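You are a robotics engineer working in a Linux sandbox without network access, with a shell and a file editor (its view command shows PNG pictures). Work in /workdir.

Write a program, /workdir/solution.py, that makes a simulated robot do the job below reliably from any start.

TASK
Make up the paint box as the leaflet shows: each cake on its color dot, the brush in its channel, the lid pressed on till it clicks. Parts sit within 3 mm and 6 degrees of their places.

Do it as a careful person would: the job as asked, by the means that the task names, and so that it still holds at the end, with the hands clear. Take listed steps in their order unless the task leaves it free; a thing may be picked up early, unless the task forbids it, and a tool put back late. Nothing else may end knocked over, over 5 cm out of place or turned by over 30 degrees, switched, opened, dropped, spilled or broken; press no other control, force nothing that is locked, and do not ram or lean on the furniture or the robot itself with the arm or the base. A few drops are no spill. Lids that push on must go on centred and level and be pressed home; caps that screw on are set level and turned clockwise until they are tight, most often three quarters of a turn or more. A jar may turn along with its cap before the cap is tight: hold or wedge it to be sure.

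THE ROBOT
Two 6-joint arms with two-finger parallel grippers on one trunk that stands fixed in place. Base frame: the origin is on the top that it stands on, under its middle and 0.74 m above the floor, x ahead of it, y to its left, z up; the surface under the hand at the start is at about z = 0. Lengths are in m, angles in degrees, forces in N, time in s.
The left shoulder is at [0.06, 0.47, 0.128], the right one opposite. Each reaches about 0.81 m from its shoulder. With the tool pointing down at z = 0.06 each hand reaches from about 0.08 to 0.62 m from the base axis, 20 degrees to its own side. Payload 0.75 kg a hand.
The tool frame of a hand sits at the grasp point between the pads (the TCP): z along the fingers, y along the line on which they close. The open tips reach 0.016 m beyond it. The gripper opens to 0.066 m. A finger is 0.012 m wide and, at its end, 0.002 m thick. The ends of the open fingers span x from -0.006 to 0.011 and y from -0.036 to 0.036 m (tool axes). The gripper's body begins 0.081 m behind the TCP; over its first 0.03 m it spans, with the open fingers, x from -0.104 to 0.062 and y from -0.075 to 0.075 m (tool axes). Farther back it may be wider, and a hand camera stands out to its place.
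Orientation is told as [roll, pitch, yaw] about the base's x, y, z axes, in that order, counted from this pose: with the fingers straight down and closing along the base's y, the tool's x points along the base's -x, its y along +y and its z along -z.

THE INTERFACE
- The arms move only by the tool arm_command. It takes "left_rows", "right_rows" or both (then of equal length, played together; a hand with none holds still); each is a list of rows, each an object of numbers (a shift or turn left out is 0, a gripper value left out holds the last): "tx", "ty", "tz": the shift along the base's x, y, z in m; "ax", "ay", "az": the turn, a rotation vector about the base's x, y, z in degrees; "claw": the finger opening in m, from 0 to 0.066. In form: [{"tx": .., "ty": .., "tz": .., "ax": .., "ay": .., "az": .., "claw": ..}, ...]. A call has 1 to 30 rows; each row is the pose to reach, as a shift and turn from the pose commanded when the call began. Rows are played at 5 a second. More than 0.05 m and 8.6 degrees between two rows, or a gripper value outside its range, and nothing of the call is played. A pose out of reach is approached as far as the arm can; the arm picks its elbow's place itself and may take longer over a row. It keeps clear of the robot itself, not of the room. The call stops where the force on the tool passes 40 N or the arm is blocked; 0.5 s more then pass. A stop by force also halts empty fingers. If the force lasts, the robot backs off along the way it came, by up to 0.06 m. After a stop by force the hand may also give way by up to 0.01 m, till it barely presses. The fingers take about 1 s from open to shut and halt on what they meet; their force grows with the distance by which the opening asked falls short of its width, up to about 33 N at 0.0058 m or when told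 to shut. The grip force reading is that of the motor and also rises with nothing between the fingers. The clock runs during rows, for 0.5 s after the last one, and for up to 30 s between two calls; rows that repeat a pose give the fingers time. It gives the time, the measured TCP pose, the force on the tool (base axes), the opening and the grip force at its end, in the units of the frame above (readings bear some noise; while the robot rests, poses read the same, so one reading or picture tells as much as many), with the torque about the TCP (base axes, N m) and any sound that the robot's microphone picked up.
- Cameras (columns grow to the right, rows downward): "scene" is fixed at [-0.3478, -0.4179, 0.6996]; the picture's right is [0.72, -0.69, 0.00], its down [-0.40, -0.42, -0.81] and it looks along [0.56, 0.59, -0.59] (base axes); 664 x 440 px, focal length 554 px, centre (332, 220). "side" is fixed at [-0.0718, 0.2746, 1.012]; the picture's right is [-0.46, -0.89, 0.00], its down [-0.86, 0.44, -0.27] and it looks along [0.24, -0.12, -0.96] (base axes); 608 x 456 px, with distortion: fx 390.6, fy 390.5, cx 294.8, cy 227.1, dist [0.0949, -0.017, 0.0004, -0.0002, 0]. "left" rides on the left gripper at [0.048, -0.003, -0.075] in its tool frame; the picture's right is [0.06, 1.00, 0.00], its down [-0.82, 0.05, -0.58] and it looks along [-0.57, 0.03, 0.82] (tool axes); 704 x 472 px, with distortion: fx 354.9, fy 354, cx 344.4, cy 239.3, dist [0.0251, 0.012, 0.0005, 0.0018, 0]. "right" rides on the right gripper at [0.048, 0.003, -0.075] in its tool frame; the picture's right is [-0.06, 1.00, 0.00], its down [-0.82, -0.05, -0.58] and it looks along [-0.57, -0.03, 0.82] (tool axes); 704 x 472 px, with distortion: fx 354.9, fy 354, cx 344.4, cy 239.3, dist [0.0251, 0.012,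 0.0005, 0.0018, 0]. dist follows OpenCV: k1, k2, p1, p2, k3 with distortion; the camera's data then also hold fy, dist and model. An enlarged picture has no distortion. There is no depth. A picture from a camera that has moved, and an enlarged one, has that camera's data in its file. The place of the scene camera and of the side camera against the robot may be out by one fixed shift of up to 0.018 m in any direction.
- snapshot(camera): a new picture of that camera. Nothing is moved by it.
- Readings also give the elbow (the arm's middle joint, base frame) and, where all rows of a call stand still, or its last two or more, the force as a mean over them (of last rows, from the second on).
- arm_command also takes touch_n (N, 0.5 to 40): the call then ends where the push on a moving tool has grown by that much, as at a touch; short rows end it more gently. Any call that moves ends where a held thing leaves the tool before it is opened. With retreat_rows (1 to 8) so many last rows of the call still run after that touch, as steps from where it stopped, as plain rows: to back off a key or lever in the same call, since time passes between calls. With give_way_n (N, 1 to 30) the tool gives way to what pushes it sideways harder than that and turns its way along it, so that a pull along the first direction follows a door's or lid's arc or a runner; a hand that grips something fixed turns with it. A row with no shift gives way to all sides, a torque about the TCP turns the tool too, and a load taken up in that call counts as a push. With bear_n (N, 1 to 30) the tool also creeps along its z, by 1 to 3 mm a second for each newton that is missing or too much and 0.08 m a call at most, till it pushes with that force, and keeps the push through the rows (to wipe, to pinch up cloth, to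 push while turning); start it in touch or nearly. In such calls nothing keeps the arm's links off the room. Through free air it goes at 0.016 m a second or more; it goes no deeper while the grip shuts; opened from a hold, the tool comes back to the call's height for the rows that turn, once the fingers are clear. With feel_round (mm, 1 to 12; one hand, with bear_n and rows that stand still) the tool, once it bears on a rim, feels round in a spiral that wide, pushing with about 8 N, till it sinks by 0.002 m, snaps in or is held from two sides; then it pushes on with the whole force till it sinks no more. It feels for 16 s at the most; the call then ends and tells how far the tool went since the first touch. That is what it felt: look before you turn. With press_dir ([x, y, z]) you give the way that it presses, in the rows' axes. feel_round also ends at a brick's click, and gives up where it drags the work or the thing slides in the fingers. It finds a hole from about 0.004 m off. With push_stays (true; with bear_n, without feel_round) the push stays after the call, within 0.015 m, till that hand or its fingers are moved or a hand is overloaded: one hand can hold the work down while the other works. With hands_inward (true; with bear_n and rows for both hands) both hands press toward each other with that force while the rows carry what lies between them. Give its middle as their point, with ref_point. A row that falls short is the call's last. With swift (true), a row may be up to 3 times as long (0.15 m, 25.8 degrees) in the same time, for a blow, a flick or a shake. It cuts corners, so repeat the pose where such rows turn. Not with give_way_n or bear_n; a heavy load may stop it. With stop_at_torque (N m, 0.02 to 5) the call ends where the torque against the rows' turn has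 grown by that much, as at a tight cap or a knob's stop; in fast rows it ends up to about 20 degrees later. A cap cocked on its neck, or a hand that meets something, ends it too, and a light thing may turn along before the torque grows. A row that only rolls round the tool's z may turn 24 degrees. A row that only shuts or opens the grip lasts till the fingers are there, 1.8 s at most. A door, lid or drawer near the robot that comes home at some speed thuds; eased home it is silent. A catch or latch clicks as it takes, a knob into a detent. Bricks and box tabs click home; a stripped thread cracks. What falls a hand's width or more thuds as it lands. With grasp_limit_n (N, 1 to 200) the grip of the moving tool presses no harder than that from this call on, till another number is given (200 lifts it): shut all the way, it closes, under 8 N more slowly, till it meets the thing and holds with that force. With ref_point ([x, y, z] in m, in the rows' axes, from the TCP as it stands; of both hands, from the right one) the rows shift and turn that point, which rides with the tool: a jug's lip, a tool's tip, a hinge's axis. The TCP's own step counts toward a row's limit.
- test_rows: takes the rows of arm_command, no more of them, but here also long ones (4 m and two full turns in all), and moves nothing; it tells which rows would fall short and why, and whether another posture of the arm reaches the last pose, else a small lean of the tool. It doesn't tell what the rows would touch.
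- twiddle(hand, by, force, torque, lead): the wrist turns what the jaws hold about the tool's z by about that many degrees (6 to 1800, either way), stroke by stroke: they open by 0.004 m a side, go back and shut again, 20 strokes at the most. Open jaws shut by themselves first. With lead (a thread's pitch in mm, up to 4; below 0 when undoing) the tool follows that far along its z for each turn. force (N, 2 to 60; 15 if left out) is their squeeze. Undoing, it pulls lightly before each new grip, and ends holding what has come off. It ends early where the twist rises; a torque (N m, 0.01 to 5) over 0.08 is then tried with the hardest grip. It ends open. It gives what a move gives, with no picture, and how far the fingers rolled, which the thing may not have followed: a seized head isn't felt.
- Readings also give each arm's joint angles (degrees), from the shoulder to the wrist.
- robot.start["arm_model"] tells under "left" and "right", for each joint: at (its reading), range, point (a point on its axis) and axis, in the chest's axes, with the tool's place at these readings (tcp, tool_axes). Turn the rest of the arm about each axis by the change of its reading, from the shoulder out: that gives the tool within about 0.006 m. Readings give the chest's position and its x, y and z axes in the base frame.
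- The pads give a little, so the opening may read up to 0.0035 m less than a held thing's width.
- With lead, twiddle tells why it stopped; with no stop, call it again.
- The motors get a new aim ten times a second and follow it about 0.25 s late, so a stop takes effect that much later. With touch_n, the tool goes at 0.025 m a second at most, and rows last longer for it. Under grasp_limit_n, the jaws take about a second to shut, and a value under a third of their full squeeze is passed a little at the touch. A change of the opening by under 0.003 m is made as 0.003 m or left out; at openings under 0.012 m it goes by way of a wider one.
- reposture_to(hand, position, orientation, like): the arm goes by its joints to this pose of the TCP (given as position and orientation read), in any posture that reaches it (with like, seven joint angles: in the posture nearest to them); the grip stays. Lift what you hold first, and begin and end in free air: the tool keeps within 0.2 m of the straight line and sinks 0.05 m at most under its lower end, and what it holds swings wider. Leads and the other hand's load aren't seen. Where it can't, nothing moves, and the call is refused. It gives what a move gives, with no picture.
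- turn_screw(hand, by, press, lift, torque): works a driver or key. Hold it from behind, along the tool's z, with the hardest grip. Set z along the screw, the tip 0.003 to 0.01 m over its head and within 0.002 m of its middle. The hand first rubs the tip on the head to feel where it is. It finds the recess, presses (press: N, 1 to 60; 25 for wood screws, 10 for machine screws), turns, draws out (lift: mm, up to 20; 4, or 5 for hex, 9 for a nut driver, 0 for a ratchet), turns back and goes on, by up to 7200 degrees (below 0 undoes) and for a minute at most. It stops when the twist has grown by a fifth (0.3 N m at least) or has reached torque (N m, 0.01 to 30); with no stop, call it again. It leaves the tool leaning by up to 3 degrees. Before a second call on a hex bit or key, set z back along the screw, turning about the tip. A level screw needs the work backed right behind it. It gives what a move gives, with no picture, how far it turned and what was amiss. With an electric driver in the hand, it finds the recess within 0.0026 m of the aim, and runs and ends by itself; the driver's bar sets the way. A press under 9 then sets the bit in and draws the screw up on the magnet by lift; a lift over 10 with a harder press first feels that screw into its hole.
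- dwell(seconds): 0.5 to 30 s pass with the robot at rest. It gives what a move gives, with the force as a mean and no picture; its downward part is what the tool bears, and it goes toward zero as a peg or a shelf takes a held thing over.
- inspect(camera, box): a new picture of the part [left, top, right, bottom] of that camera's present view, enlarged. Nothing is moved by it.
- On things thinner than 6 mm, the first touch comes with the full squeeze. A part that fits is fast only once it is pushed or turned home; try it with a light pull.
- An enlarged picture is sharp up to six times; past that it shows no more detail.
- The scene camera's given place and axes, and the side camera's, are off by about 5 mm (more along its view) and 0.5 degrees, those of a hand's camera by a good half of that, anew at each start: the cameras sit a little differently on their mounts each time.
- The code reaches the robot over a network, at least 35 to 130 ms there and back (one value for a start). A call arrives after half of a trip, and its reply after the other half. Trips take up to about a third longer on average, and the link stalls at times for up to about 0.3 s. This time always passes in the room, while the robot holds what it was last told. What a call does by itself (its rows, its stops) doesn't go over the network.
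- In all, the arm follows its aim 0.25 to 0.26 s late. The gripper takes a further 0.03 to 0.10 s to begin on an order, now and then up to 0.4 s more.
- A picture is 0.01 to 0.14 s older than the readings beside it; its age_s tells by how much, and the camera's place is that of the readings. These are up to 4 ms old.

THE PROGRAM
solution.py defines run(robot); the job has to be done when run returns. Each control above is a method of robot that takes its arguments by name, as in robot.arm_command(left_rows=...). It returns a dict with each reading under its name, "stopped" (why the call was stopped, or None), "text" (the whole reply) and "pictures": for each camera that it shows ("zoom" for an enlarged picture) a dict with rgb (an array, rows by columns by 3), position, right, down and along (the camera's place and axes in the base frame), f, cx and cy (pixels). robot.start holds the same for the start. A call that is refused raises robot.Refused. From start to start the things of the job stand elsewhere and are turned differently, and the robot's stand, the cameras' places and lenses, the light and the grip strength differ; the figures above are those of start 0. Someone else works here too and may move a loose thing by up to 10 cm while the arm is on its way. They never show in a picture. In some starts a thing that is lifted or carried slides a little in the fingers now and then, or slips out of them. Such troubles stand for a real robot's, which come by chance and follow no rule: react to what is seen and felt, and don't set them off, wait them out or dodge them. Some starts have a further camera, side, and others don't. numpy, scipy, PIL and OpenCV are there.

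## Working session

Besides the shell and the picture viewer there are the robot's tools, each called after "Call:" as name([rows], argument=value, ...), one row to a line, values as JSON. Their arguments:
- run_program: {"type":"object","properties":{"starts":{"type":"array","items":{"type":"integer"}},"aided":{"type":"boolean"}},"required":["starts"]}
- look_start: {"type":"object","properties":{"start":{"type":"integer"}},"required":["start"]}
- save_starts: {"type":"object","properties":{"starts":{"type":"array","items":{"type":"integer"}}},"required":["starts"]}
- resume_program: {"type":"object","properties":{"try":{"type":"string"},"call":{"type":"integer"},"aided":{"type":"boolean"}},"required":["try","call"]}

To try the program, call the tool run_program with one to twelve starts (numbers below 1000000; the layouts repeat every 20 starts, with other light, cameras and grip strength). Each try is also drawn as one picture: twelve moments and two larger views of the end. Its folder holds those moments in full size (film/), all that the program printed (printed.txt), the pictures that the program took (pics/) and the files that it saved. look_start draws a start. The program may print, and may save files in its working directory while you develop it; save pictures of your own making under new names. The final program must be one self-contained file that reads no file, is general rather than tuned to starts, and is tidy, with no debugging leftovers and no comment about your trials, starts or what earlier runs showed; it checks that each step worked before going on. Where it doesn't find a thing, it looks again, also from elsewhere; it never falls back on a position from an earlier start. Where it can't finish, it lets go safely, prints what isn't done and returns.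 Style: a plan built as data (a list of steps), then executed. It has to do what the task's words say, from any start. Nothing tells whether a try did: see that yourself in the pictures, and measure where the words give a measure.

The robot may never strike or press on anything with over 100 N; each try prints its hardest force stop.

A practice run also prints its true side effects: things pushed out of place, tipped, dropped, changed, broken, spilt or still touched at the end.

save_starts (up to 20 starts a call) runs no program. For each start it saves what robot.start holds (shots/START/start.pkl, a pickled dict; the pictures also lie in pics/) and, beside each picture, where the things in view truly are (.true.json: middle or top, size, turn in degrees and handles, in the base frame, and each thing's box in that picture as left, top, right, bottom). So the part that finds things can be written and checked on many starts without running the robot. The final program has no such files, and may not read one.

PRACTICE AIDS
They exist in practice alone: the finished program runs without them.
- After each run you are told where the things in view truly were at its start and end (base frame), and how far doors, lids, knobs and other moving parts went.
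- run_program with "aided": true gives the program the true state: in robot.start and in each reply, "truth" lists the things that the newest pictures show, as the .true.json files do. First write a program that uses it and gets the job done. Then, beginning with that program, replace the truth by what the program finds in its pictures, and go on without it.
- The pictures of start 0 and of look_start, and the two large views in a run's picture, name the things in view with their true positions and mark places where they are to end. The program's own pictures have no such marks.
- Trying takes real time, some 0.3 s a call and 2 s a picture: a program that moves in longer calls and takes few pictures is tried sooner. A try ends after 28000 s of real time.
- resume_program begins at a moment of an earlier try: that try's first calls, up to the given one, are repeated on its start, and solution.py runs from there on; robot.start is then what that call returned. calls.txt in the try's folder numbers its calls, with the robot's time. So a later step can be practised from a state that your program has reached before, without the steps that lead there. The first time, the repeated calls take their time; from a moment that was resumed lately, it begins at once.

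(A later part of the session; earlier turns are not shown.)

```bash
cd /workdir && cat src/a_geo.py src/b_view.py src/c_arm.py
```

```text
"""Make up the paint box: cakes on their dots, brush in its channel, lid pressed on.

Each arm first calibrates itself on the case with its hand camera.  Every grasp and
every placement is then aimed by fitting the known shapes of the parts to fresh
pictures, and is checked before the next one.  Lengths are in mm, angles in degrees.
"""
import itertools
import math

import cv2
import numpy as np

# ------------------------------------------------------------------ geometry

X, Y, Z = np.eye(3)
DOWN = np.diag([-1.0, 1.0, -1.0])
SIGNS = np.array(list(itertools.product((-1.0, 1.0), repeat=3)))
inv = np.linalg.inv
norm = np.linalg.norm


class Trouble(Exception):
    """A step didn't work out; the message says what was seen or felt."""


def turn(vector):
    """Rotation matrix of a rotation vector."""
    return cv2.Rodrigues(np.radians(np.asarray(vector, float)))[0]


def turn_vector(rotation):
    return np.degrees(cv2.Rodrigues(np.ascontiguousarray(rotation))[0].ravel())


def frame(position=(0, 0, 0), rotation=np.eye(3)):
    pose = np.eye(4)
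    pose[:3, :3], pose[:3, 3] = rotation, position
    return pose


def nudge(six):
    return frame(six[:3], turn(six[3:]))


def moved(pose, shift=(0, 0, 0), spin=(0, 0, 0)):
    """The pose shifted, and turned about its own origin, in the outer frame's axes."""
    return frame(pose[:3, 3] + shift, turn(spin) @ pose[:3, :3])


def gap(goal, pose):
    """The shift and the turn that take the pose to the goal."""
    return np.r_[goal[:3, 3] - pose[:3, 3], turn_vector(goal[:3, :3] @ pose[:3, :3].T)]


def carry(pose, points):
    return np.asarray(points) @ pose[:3, :3].T + pose[:3, 3]


def unit(vectors):
    return vectors / np.maximum(norm(vectors, axis=-1, keepdims=True), 1e-9)


def angle(a, b):
    return math.degrees(math.acos(np.clip(unit(a) @ unit(b), -1, 1)))


def spin_onto(a, b):
    """The least turn that takes one direction to another."""
    return unit(np.cross(a, b)) * angle(a, b)


def heading(vector):
    return math.degrees(math.atan2(vector[1], vector[0]))


def along(start, end, count):
    """Points spread evenly over a segment."""
    share = (np.arange(count)[:, None] + 0.5) / count
    return np.asarray(start, float) * (1 - share) + np.asarray(end, float) * share


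def box_distance(points, pose, half):
    """Distance from each point to a box; below 0 inside it."""
    beyond = np.abs(carry(inv(pose), points)) - half
    return norm(np.maximum(beyond, 0), axis=-1) + np.minimum(beyond.max(-1), 0)


def hidden(points, eye, pose, half):
    """Which points a box hides from the eye."""
    local = inv(pose)
    start = carry(local, points)
    way = carry(local, eye) - start
    way[np.abs(way) < 1e-9] = 1e-9
    a, b = (-np.asarray(half) - start) / way, (np.asarray(half) - start) / way
    enter, leave = np.minimum(a, b).max(1), np.maximum(a, b).min(1)
    return (enter < leave) & (leave > 0)


def solve(misfit, start, spread, scale=1.0, rounds=4):
    """Robust least squares; the unknowns are expected within `spread` of zero."""
    x = np.array(start, float)
    firmness = 1 / np.asarray(spread, float) ** 2
    for _ in range(rounds):
        errors = misfit(x)
        slopes = np.array([misfit(x + step) - errors for step in np.eye(len(x)) * 0.01]).T * 100
        weighted = slopes.T / (1 + (errors / scale) ** 2)
        x -= np.linalg.solve(weighted @ slopes + np.diag(firmness), weighted @ errors + firmness * x)
    return x


# ------------------------------------------------------------------ pictures

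DARKER = (-0.58, -0.58, -0.58)      # how the colour changes going outward over an edge
BRIGHTER = (0.58, 0.58, 0.58)
TO_WOOD = (1.2, 0.0, -1.2)
ANY = (0.0, 0.0, 0.0)

# Outline of a finger as the camera sees it: x, distance outward from the pad, z (tip frame).
FINGER = np.array([[5, 0, 0], [5, 1.5, 0], [-5, 0, 0], [-29.7, 6.6, -75], [19.7, 35.4, -75], [0, 60, -80]])


def camera_pose(picture):
    axes = np.c_[picture["right"], picture["down"], picture["along"]]
    return frame(np.array(picture["position"]) * 1000, turn(turn_vector(axes)))


def toned(colours):
    return 100 * np.log(colours + 20)


class Edges:
    """Points on a part's edges, with the edge's way, its outward side and its contrast."""

    def __init__(self, rows=(), ratios=False):
        self.rows = np.vstack([np.zeros((0, 12)), *rows])
        self.ratios = ratios                            # colours count by their ratios, as under shade
        self.points, self.ways, self.outward, self.contrast = np.split(self.rows, 4, axis=1)

    @staticmethod
    def line(start, end, outward, contrast, count):
        rest = np.r_[unit(np.subtract(end, start)), outward, contrast]
        return np.c_[along(start, end, count), np.tile(rest, (count, 1))]

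    def only(self, keep):
        return Edges([self.rows[keep]], self.ratios)


class Hits:
    """Where the edges of a part were found in a view."""

    def __init__(self, view, points, pixels, normals, sought):
        self.view, self.points, self.pixels, self.normals = view, points, pixels, normals
        self.sought = sought

    def misfit(self, pose, eye=None):
        """Distances in pixels from the edges of the part at this pose."""
        return ((self.view.project(carry(pose, self.points), eye) - self.pixels) * self.normals).sum(1)


class View:
    """An undistorted picture of a hand camera, with the hand's place and opening."""

    def __init__(self, picture, joints, eye, tip, opening):
        self.rgb = cv2.GaussianBlur(picture["rgb"].astype(np.float32), (0, 0), 0.8)
        self.size = np.array(self.rgb.shape[1::-1])
        self.f = picture["f"]
        self.centre = np.array([picture["cx"], picture["cy"]]) - 0.5
        self.joints, self.eye, self.tip, self.opening = joints, eye, tip, opening
        self.hsv = cv2.cvtColor(self.rgb / 255, cv2.COLOR_RGB2HSV)
        self.fingers = self.finger_mask()
        slopes = np.gradient(toned(self.rgb), axis=(0, 1))
        self.sharpness = np.sqrt(sum((slope ** 2).sum(2) for slope in slopes))

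    def project(self, points, eye=None):
        eye = self.eye if eye is None else eye
        local = (np.asarray(points) - eye[:3, 3]) @ eye[:3, :3]
        return local[..., :2] / np.maximum(local[..., 2:], 1.0) * self.f + self.centre

    def on_plane(self, pixels, height):
        """The points at this height that the pixels show."""
        flat = (np.atleast_2d(pixels) - self.centre) / self.f
        rays = np.c_[flat, np.ones(len(flat))] @ self.eye[:3, :3].T
        return self.eye[:3, 3] + rays * (height - self.eye[2, 3]) / np.minimum(rays[:, 2:], -0.05)

    def scale(self, point):
        """Pixels to the mm at a point."""
        return self.f / max((point - self.eye[:3, 3]) @ self.eye[:3, 2], 20.0)

    def shape(self, points):
        """Mask of the convex hull of some points."""
        mask = np.zeros(self.size[::-1], np.uint8)
        corners = np.clip(self.project(points), -2e4, 2e4) * 8
        cv2.fillConvexPoly(mask, cv2.convexHull(corners.round().astype(np.int32)), 1, cv2.LINE_8, 3)
        return mask

    def finger_mask(self):
        mask = np.zeros(self.size[::-1], np.uint8)
        for side in (-1, 1):
            outline = (FINGER + Y * self.opening / 2) * (1, side, 1)
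            mask |= self.shape(carry(self.tip, outline))
        return mask

    def shows(self, points, margin=3):
        """Which points lie in the picture and clear of the fingers by so many pixels."""
        pixels = self.project(points)
        covered = cv2.dilate(self.fingers, np.ones((2 * int(margin) + 1,) * 2, np.uint8))
        u, v = np.clip(pixels.round().astype(int), 0, self.size - 1).T
        return ((pixels > margin) & (pixels < self.size - 1 - margin)).all(1) & (covered[v, u] == 0)

    def sample(self, pixels):
        pixels = np.asarray(pixels, np.float32)
        grid = pixels if pixels.ndim == 3 else pixels[None]
        colours = cv2.remap(self.rgb, grid[..., 0], grid[..., 1], cv2.INTER_LINEAR,
                            borderMode=cv2.BORDER_REPLICATE)
        return colours.reshape(*pixels.shape[:-1], 3)

    def seek(self, edges, pose, reach, least=5.0):
        """Look across each edge point, up to `reach` pixels, for the step in colour."""
        if not len(edges.points):
            return Hits(self, np.zeros((0, 3)), np.zeros((0, 2)), np.zeros((0, 2)), 0)
        pixels = self.project(carry(pose, edges.points))
        ways = self.project(carry(pose, edges.points + 0.1 * edges.ways)) - pixels
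        out = self.project(carry(pose, edges.points + 0.1 * edges.outward)) - pixels
        normals = unit(np.c_[ways[:, 1], -ways[:, 0]])
        normals *= np.where((normals * out).sum(1) < 0, -1, 1)[:, None]
        steps = np.arange(-math.ceil(reach) - 2, math.ceil(reach) + 2.1, 0.5)
        lines = pixels[:, None] + normals[:, None] * steps[:, None]
        profile = sum(self.sample(lines + unit(ways)[:, None] * k) for k in (-1.5, 0, 1.5)) / 3
        profile = toned(profile) if edges.ratios else profile
        change, steps = profile[:, 3:] - profile[:, :-3], steps[:-3] + 0.75
        strength = np.where(edges.contrast.any(1)[:, None],
                            (change * edges.contrast[:, None]).sum(2), norm(change, axis=2))
        before, here, after = strength[:, :-2], strength[:, 1:-1], strength[:, 2:]
        peaks = here * ((here >= before) & (here > after)) * np.exp(-0.5 * (steps[1:-1] / reach) ** 2)
        best = np.arange(len(pixels)), peaks.argmax(1)
        bend = np.minimum(before[best] - 2 * here[best] + after[best], -1e-6)
        offset = steps[1:-1][best[1]] + np.clip(0.25 * (before[best] - after[best]) / bend, -0.5, 0.5)
        found = (peaks[best] > 0) & (here[best] > least) & (np.abs(offset) <= reach)
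        pixels = pixels + normals * offset[:, None]
        return Hits(self, edges.points[found], pixels[found], normals[found], len(found))


def track(views, edges_in, pose, spread, reaches, least=5.0):
    """Fit a part's pose to its edges.  `spread` is how far it may be off, in its own axes.

    Returns the pose and the share of the edge points that agree with it.
    """
    x = np.zeros(6)
    for reach in reaches:
        now = pose @ nudge(x)
        scales = [view.scale(now[:3, 3]) for view in views]
        hits = [view.seek(edges_in(view, now), now, max(reach * scale, 2.0), least)
                for view, scale in zip(views, scales)]

        def misfit(six):
            return np.concatenate([found.misfit(pose @ nudge(six)) for found in hits]) / 1.5

        x = solve(misfit, x, spread, scale=max(0.5, 0.2 * reach * max(scales)), rounds=3)
    pose = pose @ nudge(x)
    close = sum((np.abs(found.misfit(pose)) < max(1.2, 0.3 * scale)).sum()
                for found, scale in zip(hits, scales))
    return pose, close / max(sum(found.sought for found in hits), 12)


# ------------------------------------------------------------------ arms

USED = [0, 1, 3, 4, 5, 6]                               # the six joints among the seven readings
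TIP = frame((3.45, 0.0, 16.3))                          # middle between the fingertips, from the TCP
PLAY = np.array([0.19, 0.8, 0.42, 0.13, 0.18, 0.2])     # half of each joint's friction dead band
OFFSET_SPREAD = np.r_[[1.5] * 5, 2.5, [0.15] * 2, [0.4] * 2, [1.2] * 3, [0.3] * 3]
WIDE = 66.0


class Arm:
    """One arm: calibrated kinematics, and moves that make up for the joints' friction.

    Poses are those of the tip frame: the tool's axes, set between the ends of the fingers.
    """

    def __init__(self, robot, name):
        self.robot, self.name = robot, name
        self.side = 1 if name == "left" else -1
        start = robot.start
        model = start["arm_model"][name]
        chest = frame(np.array(start["chest position"]) * 1000, np.array(start["chest axes"]).T)
        self.rest = np.array(model["at"])[USED]
        self.limits = np.array(model["range"])[USED]
        self.pivots = carry(chest, np.array(model["point"])[USED] * 1000)
        self.axes = unit(np.array(model["axis"])[USED] @ chest[:3, :3].T)
        tool_axes = turn(turn_vector(chest[:3, :3] @ np.array(model["tool_axes"]).T))
        self.home = frame(carry(chest, np.array(model["tcp"]) * 1000), tool_axes)
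        picture = start["pictures"][name]
        self.lens = picture["f"], np.array([picture["cx"], picture["cy"]])
        self.frame_size = np.array(picture["rgb"].shape[1::-1])
        self.told_mount = inv(self.home) @ camera_pose(picture)
        self.mount = inv(TIP) @ self.told_mount         # the camera in the tip frame
        self.offsets = np.zeros(len(OFFSET_SPREAD))     # joint zeros, sag, and the hand's seat
        self.base = np.eye(4)
        self.joints = self.rest.copy()
        self.aim = self.rest.copy()                     # the joint angles that were last asked for
        self.lead = np.zeros(6)                         # aim less reading, midway in the dead band
        self.opening = self.claw = WIDE
        self.reply = start

    # -- kinematics

    def chain(self, joints):
        """The TCP by the nominal model, with the joints' axes and pivots."""
        rotation, shift, axes, pivots = np.eye(3), np.zeros(3), [], []
        for axis, pivot, change in zip(self.axes, self.pivots, joints - self.rest):
            axes.append(rotation @ axis)
            pivots.append(rotation @ pivot + shift)
            rotation = rotation @ turn(axis * change)
            shift = pivots[-1] - rotation @ pivot
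        return frame(shift, rotation) @ self.home, np.array(axes), np.array(pivots)

    def tip_at(self, joints, offsets=None):
        """Where the fingertips truly are at these joint readings."""
        offsets = self.offsets if offsets is None else offsets
        tcp, axes, pivots = self.chain(joints)
        masses = np.array([pivots[1] + pivots[2], pivots[2] + pivots[4], pivots[4] + tcp[:3, 3]]) / 2
        levers = np.array([masses[min(j - 1, 2):].sum(0) - (3 - min(j - 1, 2)) * pivots[j]
                           for j in range(1, 5)])
        loads = 0.0075 * (axes[1:5, 1] * levers[:, 0] - axes[1:5, 0] * levers[:, 1])
        bent = joints + offsets[:6] + np.r_[0, offsets[6:10] * loads, 0]
        return self.base @ self.chain(bent)[0] @ TIP @ nudge(offsets[10:])

    def rates(self, joints, point=None):
        """Shift of a point of the hand, and turn, for one degree of each joint."""
        tcp, axes, pivots = self.chain(joints)
        point = tcp[:3, 3] if point is None else point
        return np.r_[np.radians(np.cross(axes, point - pivots).T), axes.T]

    def true_rates(self, point=(0, 0, 0)):
        """The same by the calibrated model, at the present posture, for a point in the tip frame."""
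        now = self.tip @ frame(point)
        return np.array([gap(self.tip_at(self.joints + step) @ frame(point), now) for step in np.eye(6) / 10]).T * 10

    def joints_for(self, goal, seed, model=None):
        """Joint readings that bring the tip (or `model`) to the goal; None if there are none."""
        joints = np.array(seed, float)
        for _ in range(40):
            now = (model or self.tip_at)(joints)
            error = gap(goal, now)
            if np.abs(error).max() < 0.005:
                return joints
            step = np.linalg.lstsq(self.rates(joints, now[:3, 3]), error, rcond=1e-5)[0]
            joints += step / max(1.0, np.abs(step).max() / 20)
        return None

    def posture(self, goal):
        """The elbow-up posture for a tip pose, if it lies well within the joints' ranges."""
        bearing = heading(goal[:3, 3] - self.pivots[0]) - heading(self.home[:3, 3] - self.pivots[0])
        seed = np.array([self.rest[0] + bearing * self.axes[0, 2], 15, 90, 0, 75, 0])
        error = gap(goal, self.chain(seed)[0])
        seed[5] = error[5] * np.sign(self.axes[5, 2])
        joints = self.joints_for(goal, seed)
        if joints is None:
            return None
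        joints[5] = (joints[5] + 180) % 360 - 180
        inside = (joints > self.limits[:, 0] + 6) & (joints < self.limits[:, 1] - 6)
        return joints if inside.all() and joints[2] > 32 and joints[4] > 15 else None

    @property
    def tip(self):
        return self.tip_at(self.joints)

    # -- readings

    def note(self, tcp):
        """Take in a reading of the TCP, which is finer than those of the joints."""
        joints = self.joints_for(tcp, self.joints, lambda q: self.chain(q)[0])
        if joints is not None:
            self.joints = joints

    def look(self, points=None, margin=0.0):
        """A picture, enlarged to the given points and so many mm round them."""
        low, high = np.zeros(2), self.frame_size.astype(float)
        if points is not None:
            local = carry(inv(self.tip @ self.mount), np.atleast_2d(points))
            depth = np.maximum(local[:, 2:], 20)
            pixels = local[:, :2] / depth * self.lens[0] + self.lens[1]
            rim = margin * self.lens[0] / depth
            first, last = (pixels - rim).min(0), (pixels + rim).max(0)
            span = self.frame_size * np.clip(((last - first) / self.frame_size).max(), 0.18, 1)
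            low = np.clip((first + last - span) / 2, 0, self.frame_size - span)
            high = low + span
        box = [int(round(value)) for value in (*low, *high)]
        picture = self.robot.inspect(camera=self.name, box=box)["pictures"]["zoom"]
        self.note(camera_pose(picture) @ inv(self.told_mount))
        tip = self.tip
        return View(picture, self.joints.copy(), tip @ self.mount, tip, self.opening)

    # -- moves

    def play(self, aims, claw=None, **options):
        """Play rows given as joint aims.  Returns why they were cut short, if they were."""
        if claw is not None:
            self.claw = float(np.clip(claw, 0, WIDE))
        steps = []
        for last, aim in zip([self.aim, *aims], aims):
            stride = gap(self.chain(aim)[0], self.chain(last)[0])
            count = max(1, math.ceil(norm(stride[:3]) / 46), math.ceil(norm(stride[3:]) / 8.2))
            steps += [last + (aim - last) * (k + 1) / count for k in range(count)]
        for first in range(0, len(steps), 21):
            part = steps[first:first + 21]
            origin = self.chain(self.aim)[0]
            self.reply = self.robot.arm_command(**{self.name + "_rows": [self.row(aim, origin) for aim in part]},
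                                                **options)
            self.read()
            cut = self.reply["stopped"] or ("out of reach" in self.reply["text"] and "out of reach")
            if cut:
                self.aim = self.joints + self.lead
                return cut
            self.aim = part[-1].copy()
        return None

    def allows(self, goal):
        """Whether the robot would take the tip to this pose without meeting itself."""
        joints = self.posture(goal)
        if joints is None or norm((goal[:3, 3] - self.pivots[0])[:2]) > 260:
            return joints is not None
        rows = [self.row(joints + self.lead, self.chain(self.aim)[0])]
        return "would fall short" not in self.robot.test_rows(**{self.name + "_rows": rows})["text"]

    def row(self, aim, origin):
        step = gap(self.chain(aim)[0], origin)
        values = *(step[:3] / 1000), *step[3:], self.claw / 1000
        return dict(zip(("tx", "ty", "tz", "ax", "ay", "az", "claw"), map(float, values)))

    def read(self):
        told = {key: self.reply[f"{self.name}_{key}"]
                for key in ("position", "orientation", "joint angles", "gripper_width")}
        roll, pitch, yaw = told["orientation"]
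        self.joints = np.array(told["joint angles"])[USED]
        self.note(frame(np.array(told["position"]) * 1000,
                        turn(Z * yaw) @ turn(Y * pitch) @ turn(X * roll) @ DOWN))
        self.opening = told["gripper_width"] * 1000

    def steer(self, path, hold=1, touching=False, **options):
        """Take the joints along a path: each aim leads by the dead band, and rests in its middle."""
        aims, last, ways = [], self.joints, np.zeros(6)
        for joints in path:
            ways = np.where(np.abs(joints - last) > 1e-3, np.sign(joints - last), ways)
            aims.append(joints + self.lead + ways * PLAY)
            last = joints
        cut = self.play([*aims, *[aims[-1]] * hold, last + self.lead], **options)
        if not cut and not touching:
            self.lead = np.where(ways == 0, self.lead, self.aim - self.joints)
        return cut

    def route(self, goals, pace):
        """Joint path along straight lines through tip poses; the wrist turns the way that is open."""
        path, pose, joints = [], self.tip, self.joints
        for goal in goals:
            end = self.posture(goal)
            if end is None:
                raise Trouble(f"the {self.name} hand can't reach {goal[:3, 3].round()}")
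            step = gap(goal, pose)
            count = math.ceil(max(norm(step[:3]) / pace, norm(step[3:]) / 6, 1,
                                  np.abs(end - joints).max() / 6.5))
            first = joints
            for share in np.arange(1, count + 1) / count:
                between = first + (end - first) * share
                target = frame(pose[:3, 3] + step[:3] * share, self.tip_at(between)[:3, :3])
                joints = self.joints_for(target, between)
                joints = between if joints is None else joints
                path.append(joints)
            pose = goal
        return path

    def go(self, *goals, pace=28.0, hold=1, **options):
        """Move through tip poses, to within a few mm."""
        stopped = self.steer(self.route(goals, pace), hold=hold, **options)
        if stopped:
            raise Trouble(f"the {self.name} hand was stopped: {stopped}")

    def settle(self, goal, within=0.6, height=1.0, spin=0.6, point=(0, 0, 0), tries=8):
        """Close in on a tip pose till `point` of the hand is this near to its place."""
        for attempt in range(tries + 1):
            tip = self.tip
            shift, twist = carry(goal, point) - carry(tip, point), gap(goal, tip)[3:]
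            if norm(shift[:2]) < within and abs(shift[2]) < height and norm(twist) < max(spin, 1.2) \
                    and abs(twist[2]) < spin:
                return True
            if attempt == tries:
                return False
            weights = 1 / np.array([within, within, height, 1.2, 1.2, spin])
            rates = self.true_rates(point) * weights[:, None]
            step = sparse_step(rates, np.r_[shift, twist] * weights)
            say("      settle", shift, twist, step, quiet=True)
            if self.steer([self.joints + step], hold=2):
                raise Trouble(f"the {self.name} hand met something: {self.reply['stopped']}")

    def sink(self, depth, point=(0, 0, 0)):
        """Lower the hand by the shoulder alone, so that no other joint's friction adds scatter."""
        step = np.eye(6)[1] * -depth / self.true_rates(point)[2, 1]
        return self.steer([self.joints + step * share for share in (0.3, 0.6, 1)], hold=2, touching=True)

    def ease(self):
        """Stop pressing on whatever the hand touches."""
        self.play([self.joints + self.lead] * 2)

    def grip(self, opening, **options):
        self.play([self.aim] * 3, claw=opening, **options)
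        return self.opening


def sparse_step(rates, error):
    """A joint step that removes a weighted error; as each joint that moves adds scatter, few do."""
    best = None
    for chosen in itertools.product((False, True), repeat=6):
        columns = rates * chosen
        step = np.linalg.lstsq(columns, error, rcond=None)[0]
        scatter = 0.03 + 0.07 * PLAY + 0.08 * np.abs(step)
        cost = norm(columns @ step - error) ** 2 + ((norm(columns, axis=0) * scatter) ** 2).sum()
        if any(chosen) and (best is None or cost < best[0]):
            best = cost, step * chosen
    return best[1]
```

```bash
cd /workdir && cat src/d_case.py src/e_cakes.py src/f_room.py
```

```text
# ------------------------------------------------------------------ the case

COLOURS = ["white", "yellow", "orange", "red", "pink", "purple", "blue", "teal", "green", "brown", "black"]
TINTS = {                                   # hue from and to, saturation from and to
    "yellow": (41, 64, 0.6, 1.0),
    "orange": (14, 36, 0.7, 1.0),
    "red": (-14, 11, 0.7, 1.0),
    "pink": (312, 355, 0.15, 0.7),
    "purple": (252, 295, 0.45, 1.0),
    "blue": (212, 248, 0.5, 1.0),
    "teal": (158, 195, 0.45, 1.0),
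    "green": (92, 145, 0.45, 1.0),
    "brown": (10, 27, 0.5, 0.9),
    "white": (0, 360, 0.0, 0.15),
    "black": (0, 360, 0.0, 0.5),
}
BOARD = 9.0                                 # height of the board's top
# The case's frame lies under its middle, with x across it toward the wells and y toward white.
CASE_HALF = np.array([29.0, 136.5])
WALL_HALF = np.array([25.6, 133.3])
FLANGE, FLOOR, RIM = 2.5, 3.0, 8.0
WELLS, WELL_HALF = 7.1, np.array([16.2, 10.6])
CHANNEL, CHANNEL_HALF = -17.4, np.array([5.9, 93.2])
DOT_RADIUS = 6.4
DOTS = np.array([[9.9, 120.0 - 24 * k, 3.5] for k in range(11)])
CAKE_HALF = np.array([15.5, 10.0, 6.5])


def well(colour):
    """Pose of a seated cake in the case's frame."""
    return frame((WELLS, DOTS[COLOURS.index(colour), 1], FLOOR + CAKE_HALF[2]))


def tinted(hsv, colour):
    first, last, least, most = TINTS[colour]
    return ((hsv[..., 0] - first) % 360 <= last - first) & (hsv[..., 1] >= least) & (hsv[..., 1] <= most)


def find_dots(view):
    """The row of dots in a view, as {well number: pixel}; the camera's pose may be well out."""
    spots = []
    for colour in COLOURS[1:9]:
        mask = tinted(view.hsv, colour) & (view.hsv[..., 1] * view.hsv[..., 2] > (0.35 if colour in COLOURS[:3] else 0.12))
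        _, _, stats, middles = cv2.connectedComponentsWithStats(mask.astype(np.uint8))
        for (_, _, width, height, area), pixel in zip(stats[1:], middles[1:]):
            if area < max(20, 0.55 * width * height):
                continue
            place, right, below = view.on_plane(pixel + [[0, 0], [1, 0], [0, 1]], BOARD + FLOOR)
            size = area * norm(np.cross(right - place, below - place)) / (math.pi * DOT_RADIUS ** 2)
            if 0.55 < size < 1.6:
                spots.append((COLOURS.index(colour), pixel, place))
    best = {}
    for (a, _, first), (b, _, second) in itertools.combinations(spots, 2):
        if a != b and 20 < norm(second - first) / abs(b - a) < 28:
            row = {k: pixel for k, pixel, place in spots
                   if norm(first + (second - first) * (k - a) / (b - a) - place) < 3}
            best = max(best, row, key=len)
    return best if len(best) >= 3 else {}


def case_from_dots(view, dots):
    numbers = np.array(list(dots))
    places = view.on_plane(np.array(list(dots.values())), BOARD + FLOOR)
    rotation = turn(Z * (heading(places[numbers.argmin()] - places[numbers.argmax()]) - 90))
    return frame(np.r_[(places.mean(0) - rotation @ DOTS[numbers].mean(0))[:2], BOARD], rotation)


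def rim_edges(middle, half, counts):
    """The four edges round a hollow in the case; it is darker inside."""
    return [Edges.line(middle + out * half[1 - axis] - way * (half[axis] - 1.5),
                       middle + out * half[1 - axis] + way * (half[axis] - 1.5), -out, DARKER, counts[axis])
            for axis, way, across in ((0, X, Y), (1, Y, X)) for out in (across, -across)]


def case_edges(view, case, filled=(), others=(), rims=True):
    """The edges of the case that a view shows; `others` are boxes (pose, half) in the way."""
    eye = carry(inv(case), view.eye[:3, 3])
    rows = []
    for axis, side in itertools.product((0, 1), (-1, 1)):
        out, way = np.eye(3)[axis] * side, np.eye(3)[1 - axis]
        corners = [(CASE_HALF, 0.0), (CASE_HALF, FLANGE), (WALL_HALF, RIM)]
        half, height = max(corners, key=lambda c: (c[0][axis] - eye @ out) / (eye[2] - c[1]))
        middle, span = out * half[axis] + Z * height, way * (half[1 - axis] - 3)
        rows.append(Edges.line(middle - span, middle + span, out, TO_WOOD, (50, 12)[axis]))
    spokes = np.array([turn(Z * a)[0] for a in range(0, 360, 15)])
    for colour, dot in zip(COLOURS, DOTS):
        if colour not in filled:
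            middle = np.array([WELLS, dot[1], RIM])
            ring = dot + spokes * DOT_RADIUS
            at_rim = ring + (eye - ring) * (RIM - dot[2]) / (eye[2] - dot[2])
            in_sight = (np.abs(at_rim - middle)[:, :2] < WELL_HALF - 1).all(1)
            rows.append(np.c_[ring, np.cross(Z, spokes), spokes, np.zeros_like(ring)][in_sight])
            rows += rim_edges(middle, WELL_HALF, (8, 5)) if rims else []
    rows += rim_edges(np.array([CHANNEL, 0, RIM]), CHANNEL_HALF, (6, 30)) if rims else []
    edges = Edges(rows)
    points = carry(case, edges.points)
    keep = view.shows(points, 4 + view.f / 120)
    for pose, half in [*others, *((case @ well(colour), CAKE_HALF) for colour in filled)]:
        keep &= ~hidden(points, view.eye[:3, 3], pose, half + 1.2)
    return edges.only(keep)


def fit_arm(arm, views, case):
    """Calibrate an arm on pictures of the case.  Returns the case's pose as this arm finds it."""
    sightings = [(view, dots) for view, dots in ((view, find_dots(view)) for view in views) if dots]
    spread = np.r_[OFFSET_SPREAD, 10, 10, 3]
    x = np.r_[arm.offsets, 0, 0, 0]

    def placed(x):
        return case @ frame((x[-3], x[-2], 0), turn(Z * x[-1]))

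    def eye(view, x):
        return arm.tip_at(view.joints, x[:-3]) @ arm.mount

    def dot_misfit(x):
        return np.concatenate([(view.project(carry(placed(x), DOTS[list(dots)]), eye(view, x))
                                - list(dots.values())).ravel() for view, dots in sightings])

    def edge_misfit(x):
        return np.concatenate([found.misfit(placed(x), eye(found.view, x)) for found in hits]) / 3

    for scale in (50, 8, 2):
        x = solve(dot_misfit, x, spread, scale, rounds=2)
    for reach in (6, 4, 3):
        for view in views:
            view.eye = eye(view, x)
        hits = [view.seek(case_edges(view, placed(x), rims=False), placed(x), reach) for view in views]
        x = solve(edge_misfit, x, spread, reach / 10, rounds=2)
    arm.offsets = x[:-3]
    return placed(x), 3 * np.median(np.abs(edge_misfit(x)))


def fit_fingers(arm, views):
    """Find where the hand camera sits against the fingertips.  Returns the share of edges that fit."""
    def finger_edges(view, _):
        rows = []
        for side in (-1, 1):
            near, outer, far, far_up, outer_up = (FINGER[:5] + Y * view.opening / 2) * (1, side, 1)
            rows += [Edges.line(near - X, far + X, -Y * side, BRIGHTER, 10),
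                     Edges.line(*along(far, far_up, 20)[[0, 5]], -Y * side, BRIGHTER, 10),
                     Edges.line(*along(outer, outer_up, 20)[[0, 5]], X, BRIGHTER, 10)]
        return Edges(rows)

    for view in views:
        view.eye = arm.mount
    tip, share = track(views, finger_edges, np.eye(4), [4, 4, 4, 0.05, 0.05, 0.05], (6, 5, 3, 1.5, 0.8), 20)
    if share > 0.5:
        arm.mount = inv(tip) @ arm.mount
    for view in views:
        view.eye = view.tip @ arm.mount
        view.fingers = view.finger_mask()
    return share


def hand_pose(position, yaw=0.0, lean=(0, 0, 0)):
    """A tip pose with the fingers down, turned by `yaw` and then leant."""
    return frame(position, turn(lean) @ turn(Z * yaw) @ DOWN)


def viewing(point, distance, yaw=0.0, lean=(0, 0, 0)):
    """A tip pose from which the camera sees a point just short of the fingertips."""
    pose = hand_pose(point, yaw, lean)
    return pose @ frame((-44.5 + 0.27 * (distance + 91), 0, -distance))


# ------------------------------------------------------------------ finding cakes

# A cake's frame has x along its length, y across it and z through its thickness.
BEVEL = 1.0
GROUND = toned(np.array([205.0, 190.0, 160.0]))
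COMPASS = np.array([turn(Z * a)[0, :2] for a in range(0, 360, 12)])
ATTITUDES = np.array([turn(Z * yaw) @ turn(Y * pitch) @ turn(X * roll)
                      for yaw in range(0, 360, 9) for pitch in (0, 14, 28, 42, 90)
                      for roll in range(-75, 91, 15) if yaw < 180 or pitch % 90])


class Blob:
    """A patch of a picture that has a cake's colour, size and shape."""

    def __init__(self, view, contour, colour):
        self.view, self.hull = view, cv2.convexHull(contour)[:, 0].astype(float)
        hull = self.hull
        self.place = view.on_plane(hull.mean(0), BOARD + 4)[0]
        self.extent = (hull @ COMPASS.T).max(0) + 0.5
        self.weight = min(view.scale(self.place) / 4, 1)
        self.doubt = 0.1 if colour == "white" else 0.6   # the price of leaving out shaded faces
        self.sharpness = np.percentile(view.sharpness[contour[:, 0, 1], contour[:, 0, 0]], (5, 20)).mean()


def likeness(view, colour):
    """A picture in which this colour is high, and the levels at which to cut it."""
    hue, saturation, value = np.moveaxis(view.hsv, 2, 0)
    if colour == "white":
        return view.rgb[..., 2] * (saturation < 0.22), np.arange(110, 254, 4)
    if colour == "black":
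        return (1 - value) * (saturation * value < 0.075), np.arange(0.6, 0.92, 0.02)
    first, last = np.add(TINTS[colour][:2], (-4, 9 if colour == "pink" else 2))
    lowest = {"pink": 0.1, "yellow": 0.45, "orange": 0.5}.get(colour, 0.35)
    return saturation * ((hue - first) % 360 < last - first), np.arange(lowest, min(lowest + 0.4, 0.85), 0.03)


def find_blobs(view, colour):
    """The patches that could be this cake, wholly in view, those with the sharpest outline first."""
    picture, levels = likeness(view, colour)
    blocked = cv2.dilate(view.fingers, np.ones((5, 5), np.uint8))
    blocked[[0, -1]], blocked[:, [0, -1]] = 1, 1
    size = int(view.scale(view.on_plane(view.size / 2, BOARD)[0]) * (2.5 if colour == "black" else 1)) * 2 + 3
    brush = cv2.getStructuringElement(cv2.MORPH_ELLIPSE, (size, size))
    found = []
    for level in levels:
        mask = (picture > level).astype(np.uint8)
        mask &= cv2.dilate(cv2.morphologyEx(mask, cv2.MORPH_OPEN, brush), np.ones((size // 5 * 2 + 1,) * 2))
        for contour in cv2.findContours(mask, cv2.RETR_LIST, cv2.CHAIN_APPROX_NONE)[0]:
            area = -cv2.contourArea(contour, True)
            if area < 120 or blocked[contour[:, 0, 1], contour[:, 0, 0]].any():
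                continue
            blob = Blob(view, contour, colour)
            ray = unit(blob.place - view.eye[:3, 3])
            flat = (view.on_plane(blob.hull, blob.place[2]) - view.eye[:3, 3])
            flat *= norm(blob.place - view.eye[:3, 3]) / (flat @ ray)[:, None]
            flat = (flat @ np.linalg.svd(ray[None])[2][1:].T).astype(np.float32)
            width, length = sorted(cv2.minAreaRect(flat)[1])
            if area > 0.88 * cv2.contourArea(blob.hull.astype(np.float32)) and 10 < width < 33 and 19 < length < 43 \
                    and 230 < cv2.contourArea(flat) < 930:
                found.append(blob)
    best = []
    for blob in sorted(found, key=lambda b: -b.sharpness):
        if all(norm(blob.place - other.place) > 12 for other in best):
            best.append(blob)
    return [blob for blob in best if shade_fits(blob, colour)]


def shade_fits(blob, colour):
    """Whether a patch has this tint and, as tells orange from brown, the brightness against the ground."""
    middle = blob.hull.mean(0)
    inside = blob.view.sample(np.vstack([middle + (blob.hull - middle) * k for k in (0.2, 0.5, 0.7)]))
    around = blob.view.sample(middle + (blob.hull - middle) * 1.7)
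    ratio = np.percentile(inside.max(1), 75) / np.percentile(around.max(1), 70)
    low, high = {"orange": (0.88, 9), "brown": (0.25, 0.88), "white": (0.97, 9), "black": (0, 0.45)}.get(colour, (0, 9))
    tint = cv2.cvtColor(np.median(inside, 0)[None, None] / 255, cv2.COLOR_RGB2HSV)[0, 0]
    return low < ratio < high and tinted(tint, colour)


def cake_edges(view, pose, colour, tint, others=()):
    """The edges of a cake that a view shows; `tint` is the cake's colour in that view."""
    eye = carry(inv(pose), view.eye[:3, 3])
    to_ground = GROUND - toned(tint)
    outline = {"white": DARKER, "black": BRIGHTER}.get(colour, unit(to_ground - to_ground.mean()))
    rows = []
    for axis in range(3):
        way, first, second = np.roll(np.eye(3), -axis, 0)
        for a, b in itertools.product((first, -first), (second, -second)):
            middle, span = (a + b) * (CAKE_HALF - BEVEL), way * (CAKE_HALF - 2)
            sight = unit(eye - middle)
            facing = sorted([a @ sight, b @ sight])
            count = int(CAKE_HALF[axis] * math.sqrt(1 - (way @ sight) ** 2))
            if facing[0] < 0 < facing[1]:
                out = np.cross(way, sight)
                out = unit(out * np.sign(out @ (a + b)))
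                shaded = colour == "white" and (a if a @ sight > 0 else b) @ pose[2, :3] < 0.5
                contrast = ANY if shaded else outline
            elif facing[0] > 0.08:
                out, contrast = unit(a + b + (b - a) * 0.4 * ((a - b) @ pose[2, :3])), ANY
            else:
                continue
            middle = middle + out * BEVEL
            if count:
                rows.append(Edges.line(middle - span, middle + span, out, contrast, count))
    edges = Edges(rows, ratios=True)
    points = carry(pose, edges.points)
    keep = view.shows(points, 3 + view.f / 250)
    for other, half in others:
        keep &= ~hidden(points, view.eye[:3, 3], other, half)
    return edges.only(keep)


def tint_at(view, pose):
    return np.median(view.sample(view.project(carry(pose, SIGNS * (5, 3, 1)))), 0)


def depth_below(pose):
    """How far a cake reaches under its middle."""
    return np.abs(pose[..., 2, :3]) @ (CAKE_HALF - BEVEL) + BEVEL


def tilt_of(pose):
    return math.degrees(math.acos(min(abs(pose[2, 2]), 1.0)))


def outline_misfit(blob, places, attitudes):
    """How far a patch reaches beyond cakes so posed, in mm, toward each point of the compass."""
    view, corners = blob.view, SIGNS * (CAKE_HALF - BEVEL)
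    points = places[:, None] + corners @ np.swapaxes(attitudes, 1, 2)
    beyond = (blob.extent - view.project(points) @ COMPASS.T) / view.scale(blob.place) - BEVEL
    up = attitudes[:, 2] * (np.abs(attitudes[:, 2]) == np.abs(attitudes[:, 2]).max(1, keepdims=True))
    whole, top = beyond.min(1), np.where((up @ corners.T > 0)[..., None], beyond, np.inf).min(1)
    return np.where((whole < 0) & (np.abs(top) + blob.doubt < -whole), top - blob.doubt, whole)


def cake_guesses(blobs, floors):
    """Resting poses that roughly give these outlines: the best level ones and the best tilted ones."""
    blob = blobs[-1]
    level = np.abs(ATTITUDES[:, 2]).max(1) > 0.999
    groups = [(floor, ATTITUDES[level] if floor == floors[-1] else ATTITUDES) for floor in floors]
    attitudes = np.vstack([group for _, group in groups])
    heights = np.concatenate([floor + depth_below(group) for floor, group in groups])
    pixels = np.tile(blob.hull.mean(0), (len(attitudes), 1))
    for _ in range(3):
        places = blob.view.on_plane(pixels, heights[:, None])
        pixels += outline_misfit(blob, places, attitudes) @ COMPASS * 2 / len(COMPASS) * blob.view.scale(blob.place)
    costs = sum(np.log1p(np.abs(outline_misfit(each, places, attitudes)) / 0.7).mean(1) * each.weight
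                for each in blobs)
    guesses = {True: [], False: []}
    for k in np.argsort(costs)[:400]:
        is_level = bool(np.abs(attitudes[k, 2]).max() > 0.999)
        pose = frame(places[k], attitudes[k])
        if len(guesses[is_level]) < (3 if is_level else 5) and not any(alike(pose, g, 4, 17) for g in guesses[is_level]):
            guesses[is_level].append(pose)
    return guesses


def alike(pose, other, shift, spin):
    """Whether two poses of a cake are the same to within a shift and a turn."""
    return norm(pose[:3, 3] - other[:3, 3]) < shift and \
        np.abs(np.diag(pose[:3, :3].T @ other[:3, :3])).min() > math.cos(math.radians(spin))


def fit_cake(blobs, colour, floors=(0.0, BOARD)):
    """The resting pose of a cake seen in some patches, and how well the pictures agree (0 to 1)."""
    views = [blob.view for blob in blobs]
    tints = {blob.view: tint_at(blob.view, frame(blob.place)) for blob in blobs}

    def edges(view, pose):
        return cake_edges(view, pose, colour, tints[view])

    fits = []
    for level, guesses in cake_guesses(blobs, floors).items():
        for guess in guesses:
            spin = np.where(np.abs(guess[2, :3]) > 0.9, 6, 0.3) if level else [6, 6, 6]
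            pose, share = track(views, edges, guess, np.r_[2, 2, 2, spin], (2.0, 1.5, 0.8, 0.5), 4)
            astray = [np.minimum(np.abs(outline_misfit(blob, pose[None, :3, 3], pose[None, :3, :3])), 1.5).mean()
                      for blob in blobs]
            foot = np.abs(pose[2, 3] - depth_below(pose) - floors[:-1]).min()
            afloat = 0 if level else max(foot - 2, 0) + max(10 - tilt_of(pose), 0) / 2
            fits.append((share - 0.25 * np.average(astray, weights=[blob.weight for blob in blobs])
                         - 0.02 * afloat + 0.06 * level, pose))
    score, pose = max(fits, key=lambda fit: fit[0])
    return pose, score


def held_cake(view, colour, expected):
    """A cake's pose in the tip frame.  Between the pads it can only slide and roll."""
    tint = tint_at(view, view.tip @ expected)
    across = np.abs(expected[1, :3]) > 0.9
    spread = np.r_[np.where(across, 0.3, 1.5), np.where(across, 3.0, 0.5)]

    def fit(x, z, roll):
        guess = view.tip @ moved(expected, (x, 0, z), Y * roll)
        pose, share = track([view], lambda v, p: cake_edges(v, p, colour, tint), guess, spread,
                            (2.0, 1.2, 0.7, 0.4), 4)
        grip = inv(view.tip) @ pose
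        return share - 0.01 * norm(gap(grip, expected) / (1, 1, 1, 3, 3, 3)), grip

    share, grip = fit(0, 0, 0)
    if share < 0.8:
        share, grip = max([(share, grip), *itertools.starmap(fit, itertools.product(
            (-6, -3, 0, 3, 6), (0, 4), (-30, -15, 0, 15, 30)))], key=lambda found: found[0])
    return grip, share


# ------------------------------------------------------------------ keeping clear

BOARD_HALF = np.array([110.0, 300.0, BOARD / 2])
LID_HALF = np.array([29.0, 136.5, 8.5])
BRUSH_HALF = np.array([4.5, 91.0, 4.5])


def hand_points(opening):
    """Points on the hand's outside, in the tip frame."""
    fingers = [(x, side * (opening / 2 + y), -up)
               for up in (0, 4, 8, 13, 20, 28, 38, 50, 62, 75) for side in (-1, 1)
               for x in (-5 - 0.33 * up, 0, 5 + 0.2 * up) for y in (0.09 * up, 1.5 + 0.45 * up)]
    body = itertools.product((-107, -50, 0, 59), (-75, 0, 75), (-97, -127))
    camera = itertools.product((30, 62), (-22, 22), (-84,))
    wrist = itertools.product((-45, 45), (-45, 45), (-170, -220))
    return np.array([*fingers, *body, *camera, *wrist], float)


def clearance(tips, opening, boxes, load=None):
    """The least room that the hand has at some poses; its upper parts are given a wider berth."""
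    points = hand_points(opening)
    points = points if load is None else np.vstack([points, load])
    berth = np.tile(0.06 * np.clip(-points[:, 2], 0, 100), len(tips))
    points = np.vstack([carry(tip, points) for tip in tips])
    return min((box_distance(points, *box) - berth).min() for box in boxes)


def backed(pose, distance):
    """A tip pose drawn back along the fingers."""
    return pose @ frame((0, 0, -distance))


def lean_of(tip):
    return angle(-tip[:3, 2], Z)


def travel(arm, goal, boxes, load=None, **options):
    """Go to a pose by the first of several routes that keeps clear."""
    start, routes = arm.tip, []
    for rise, limit in ((0, 999), (25, 999), (50, 370), (90, 340), (150, 330)):
        height = max(start[2, 3], goal[2, 3]) + rise
        gates = [frame((min(pose[0, 3], limit), pose[1, 3], height), pose[:3, :3]) for pose in (start, goal)]
        stops = [gate for gate in gates if rise and arm.posture(gate) is not None] + [goal]
        tips = [arm.tip_at(joints) for joints in arm.route(stops, 20)]
        wanted = min(9, *(clearance([pose], arm.opening, boxes, load) - 2 for pose in (start, goal)))
        routes.append((clearance(tips, arm.opening, boxes, load) - wanted, stops))
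        if routes[-1][0] >= 0:
            break
    arm.go(*max(routes, key=lambda route: route[0])[1], **options)


def best_pose(arm, choices, opening, boxes, depths=(0,), load=None, room=3.0):
    """The cheapest of some (cost, tip pose) that the arm can take, with lack of room as a cost too."""
    best = (math.inf, None)
    for cost, pose in sorted(choices, key=lambda choice: choice[0]):
        if cost >= best[0]:
            break
        tips = [backed(pose, depth) for depth in depths]
        width = opening(pose) if callable(opening) else opening
        cost += max(room - clearance(tips, width, boxes, load), 0) ** 2
        if cost < best[0] and arm.posture(tips[-1]) is not None and arm.allows(pose):
            best = cost, pose
    return best[1]


def cake_grasps(cake):
    """Ways to take a cake, with their costs.  Best is by its ends, square to its top."""
    for axis, sign in itertools.product(range(3), (-1, 1)):
        closing = cake[:3, axis] * sign
        slope = math.degrees(math.asin(np.clip(closing[2], -1, 1)))
        if abs(slope) > 50:
            continue
        level = unit(closing * (1, 1, 0))
        for skew, roll in itertools.product((0, -8, 8, -16, 16, -24, 24), range(-45, 46, 5)):
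            tip = hand_pose(cake[:3, 3], heading(level) - 90, np.cross(level, Z) * (slope + skew))
            tip = tip @ frame(rotation=turn(Y * roll))
            up = cake[:3, np.abs(cake[2, :3] * (np.arange(3) != axis)).argmax()]
            up = up * np.sign(up[2])
            rise = np.abs(up @ cake[:3, :3]) @ CAKE_HALF - 7 + 4 * abs(up @ tip[:3, 0])
            tip[:3, 3] += up * rise
            askew = angle(-tip[:3, 2], cake[:3, 2] * np.sign(cake[2, 2]))
            if axis == 0 and askew < 18:
                cost = (askew / 8) ** 2 / 2
            elif tilt_of(cake) < 58:
                cost = 4.0 + (askew / 40) ** 2
            else:
                cost = 4.0 + (askew / 40) ** 2 + 30 * (abs(closing @ cake[:3, 2]) > 0.9)
            yield cost + (skew / 9) ** 2 + (lean_of(tip) / 28) ** 2, tip
```

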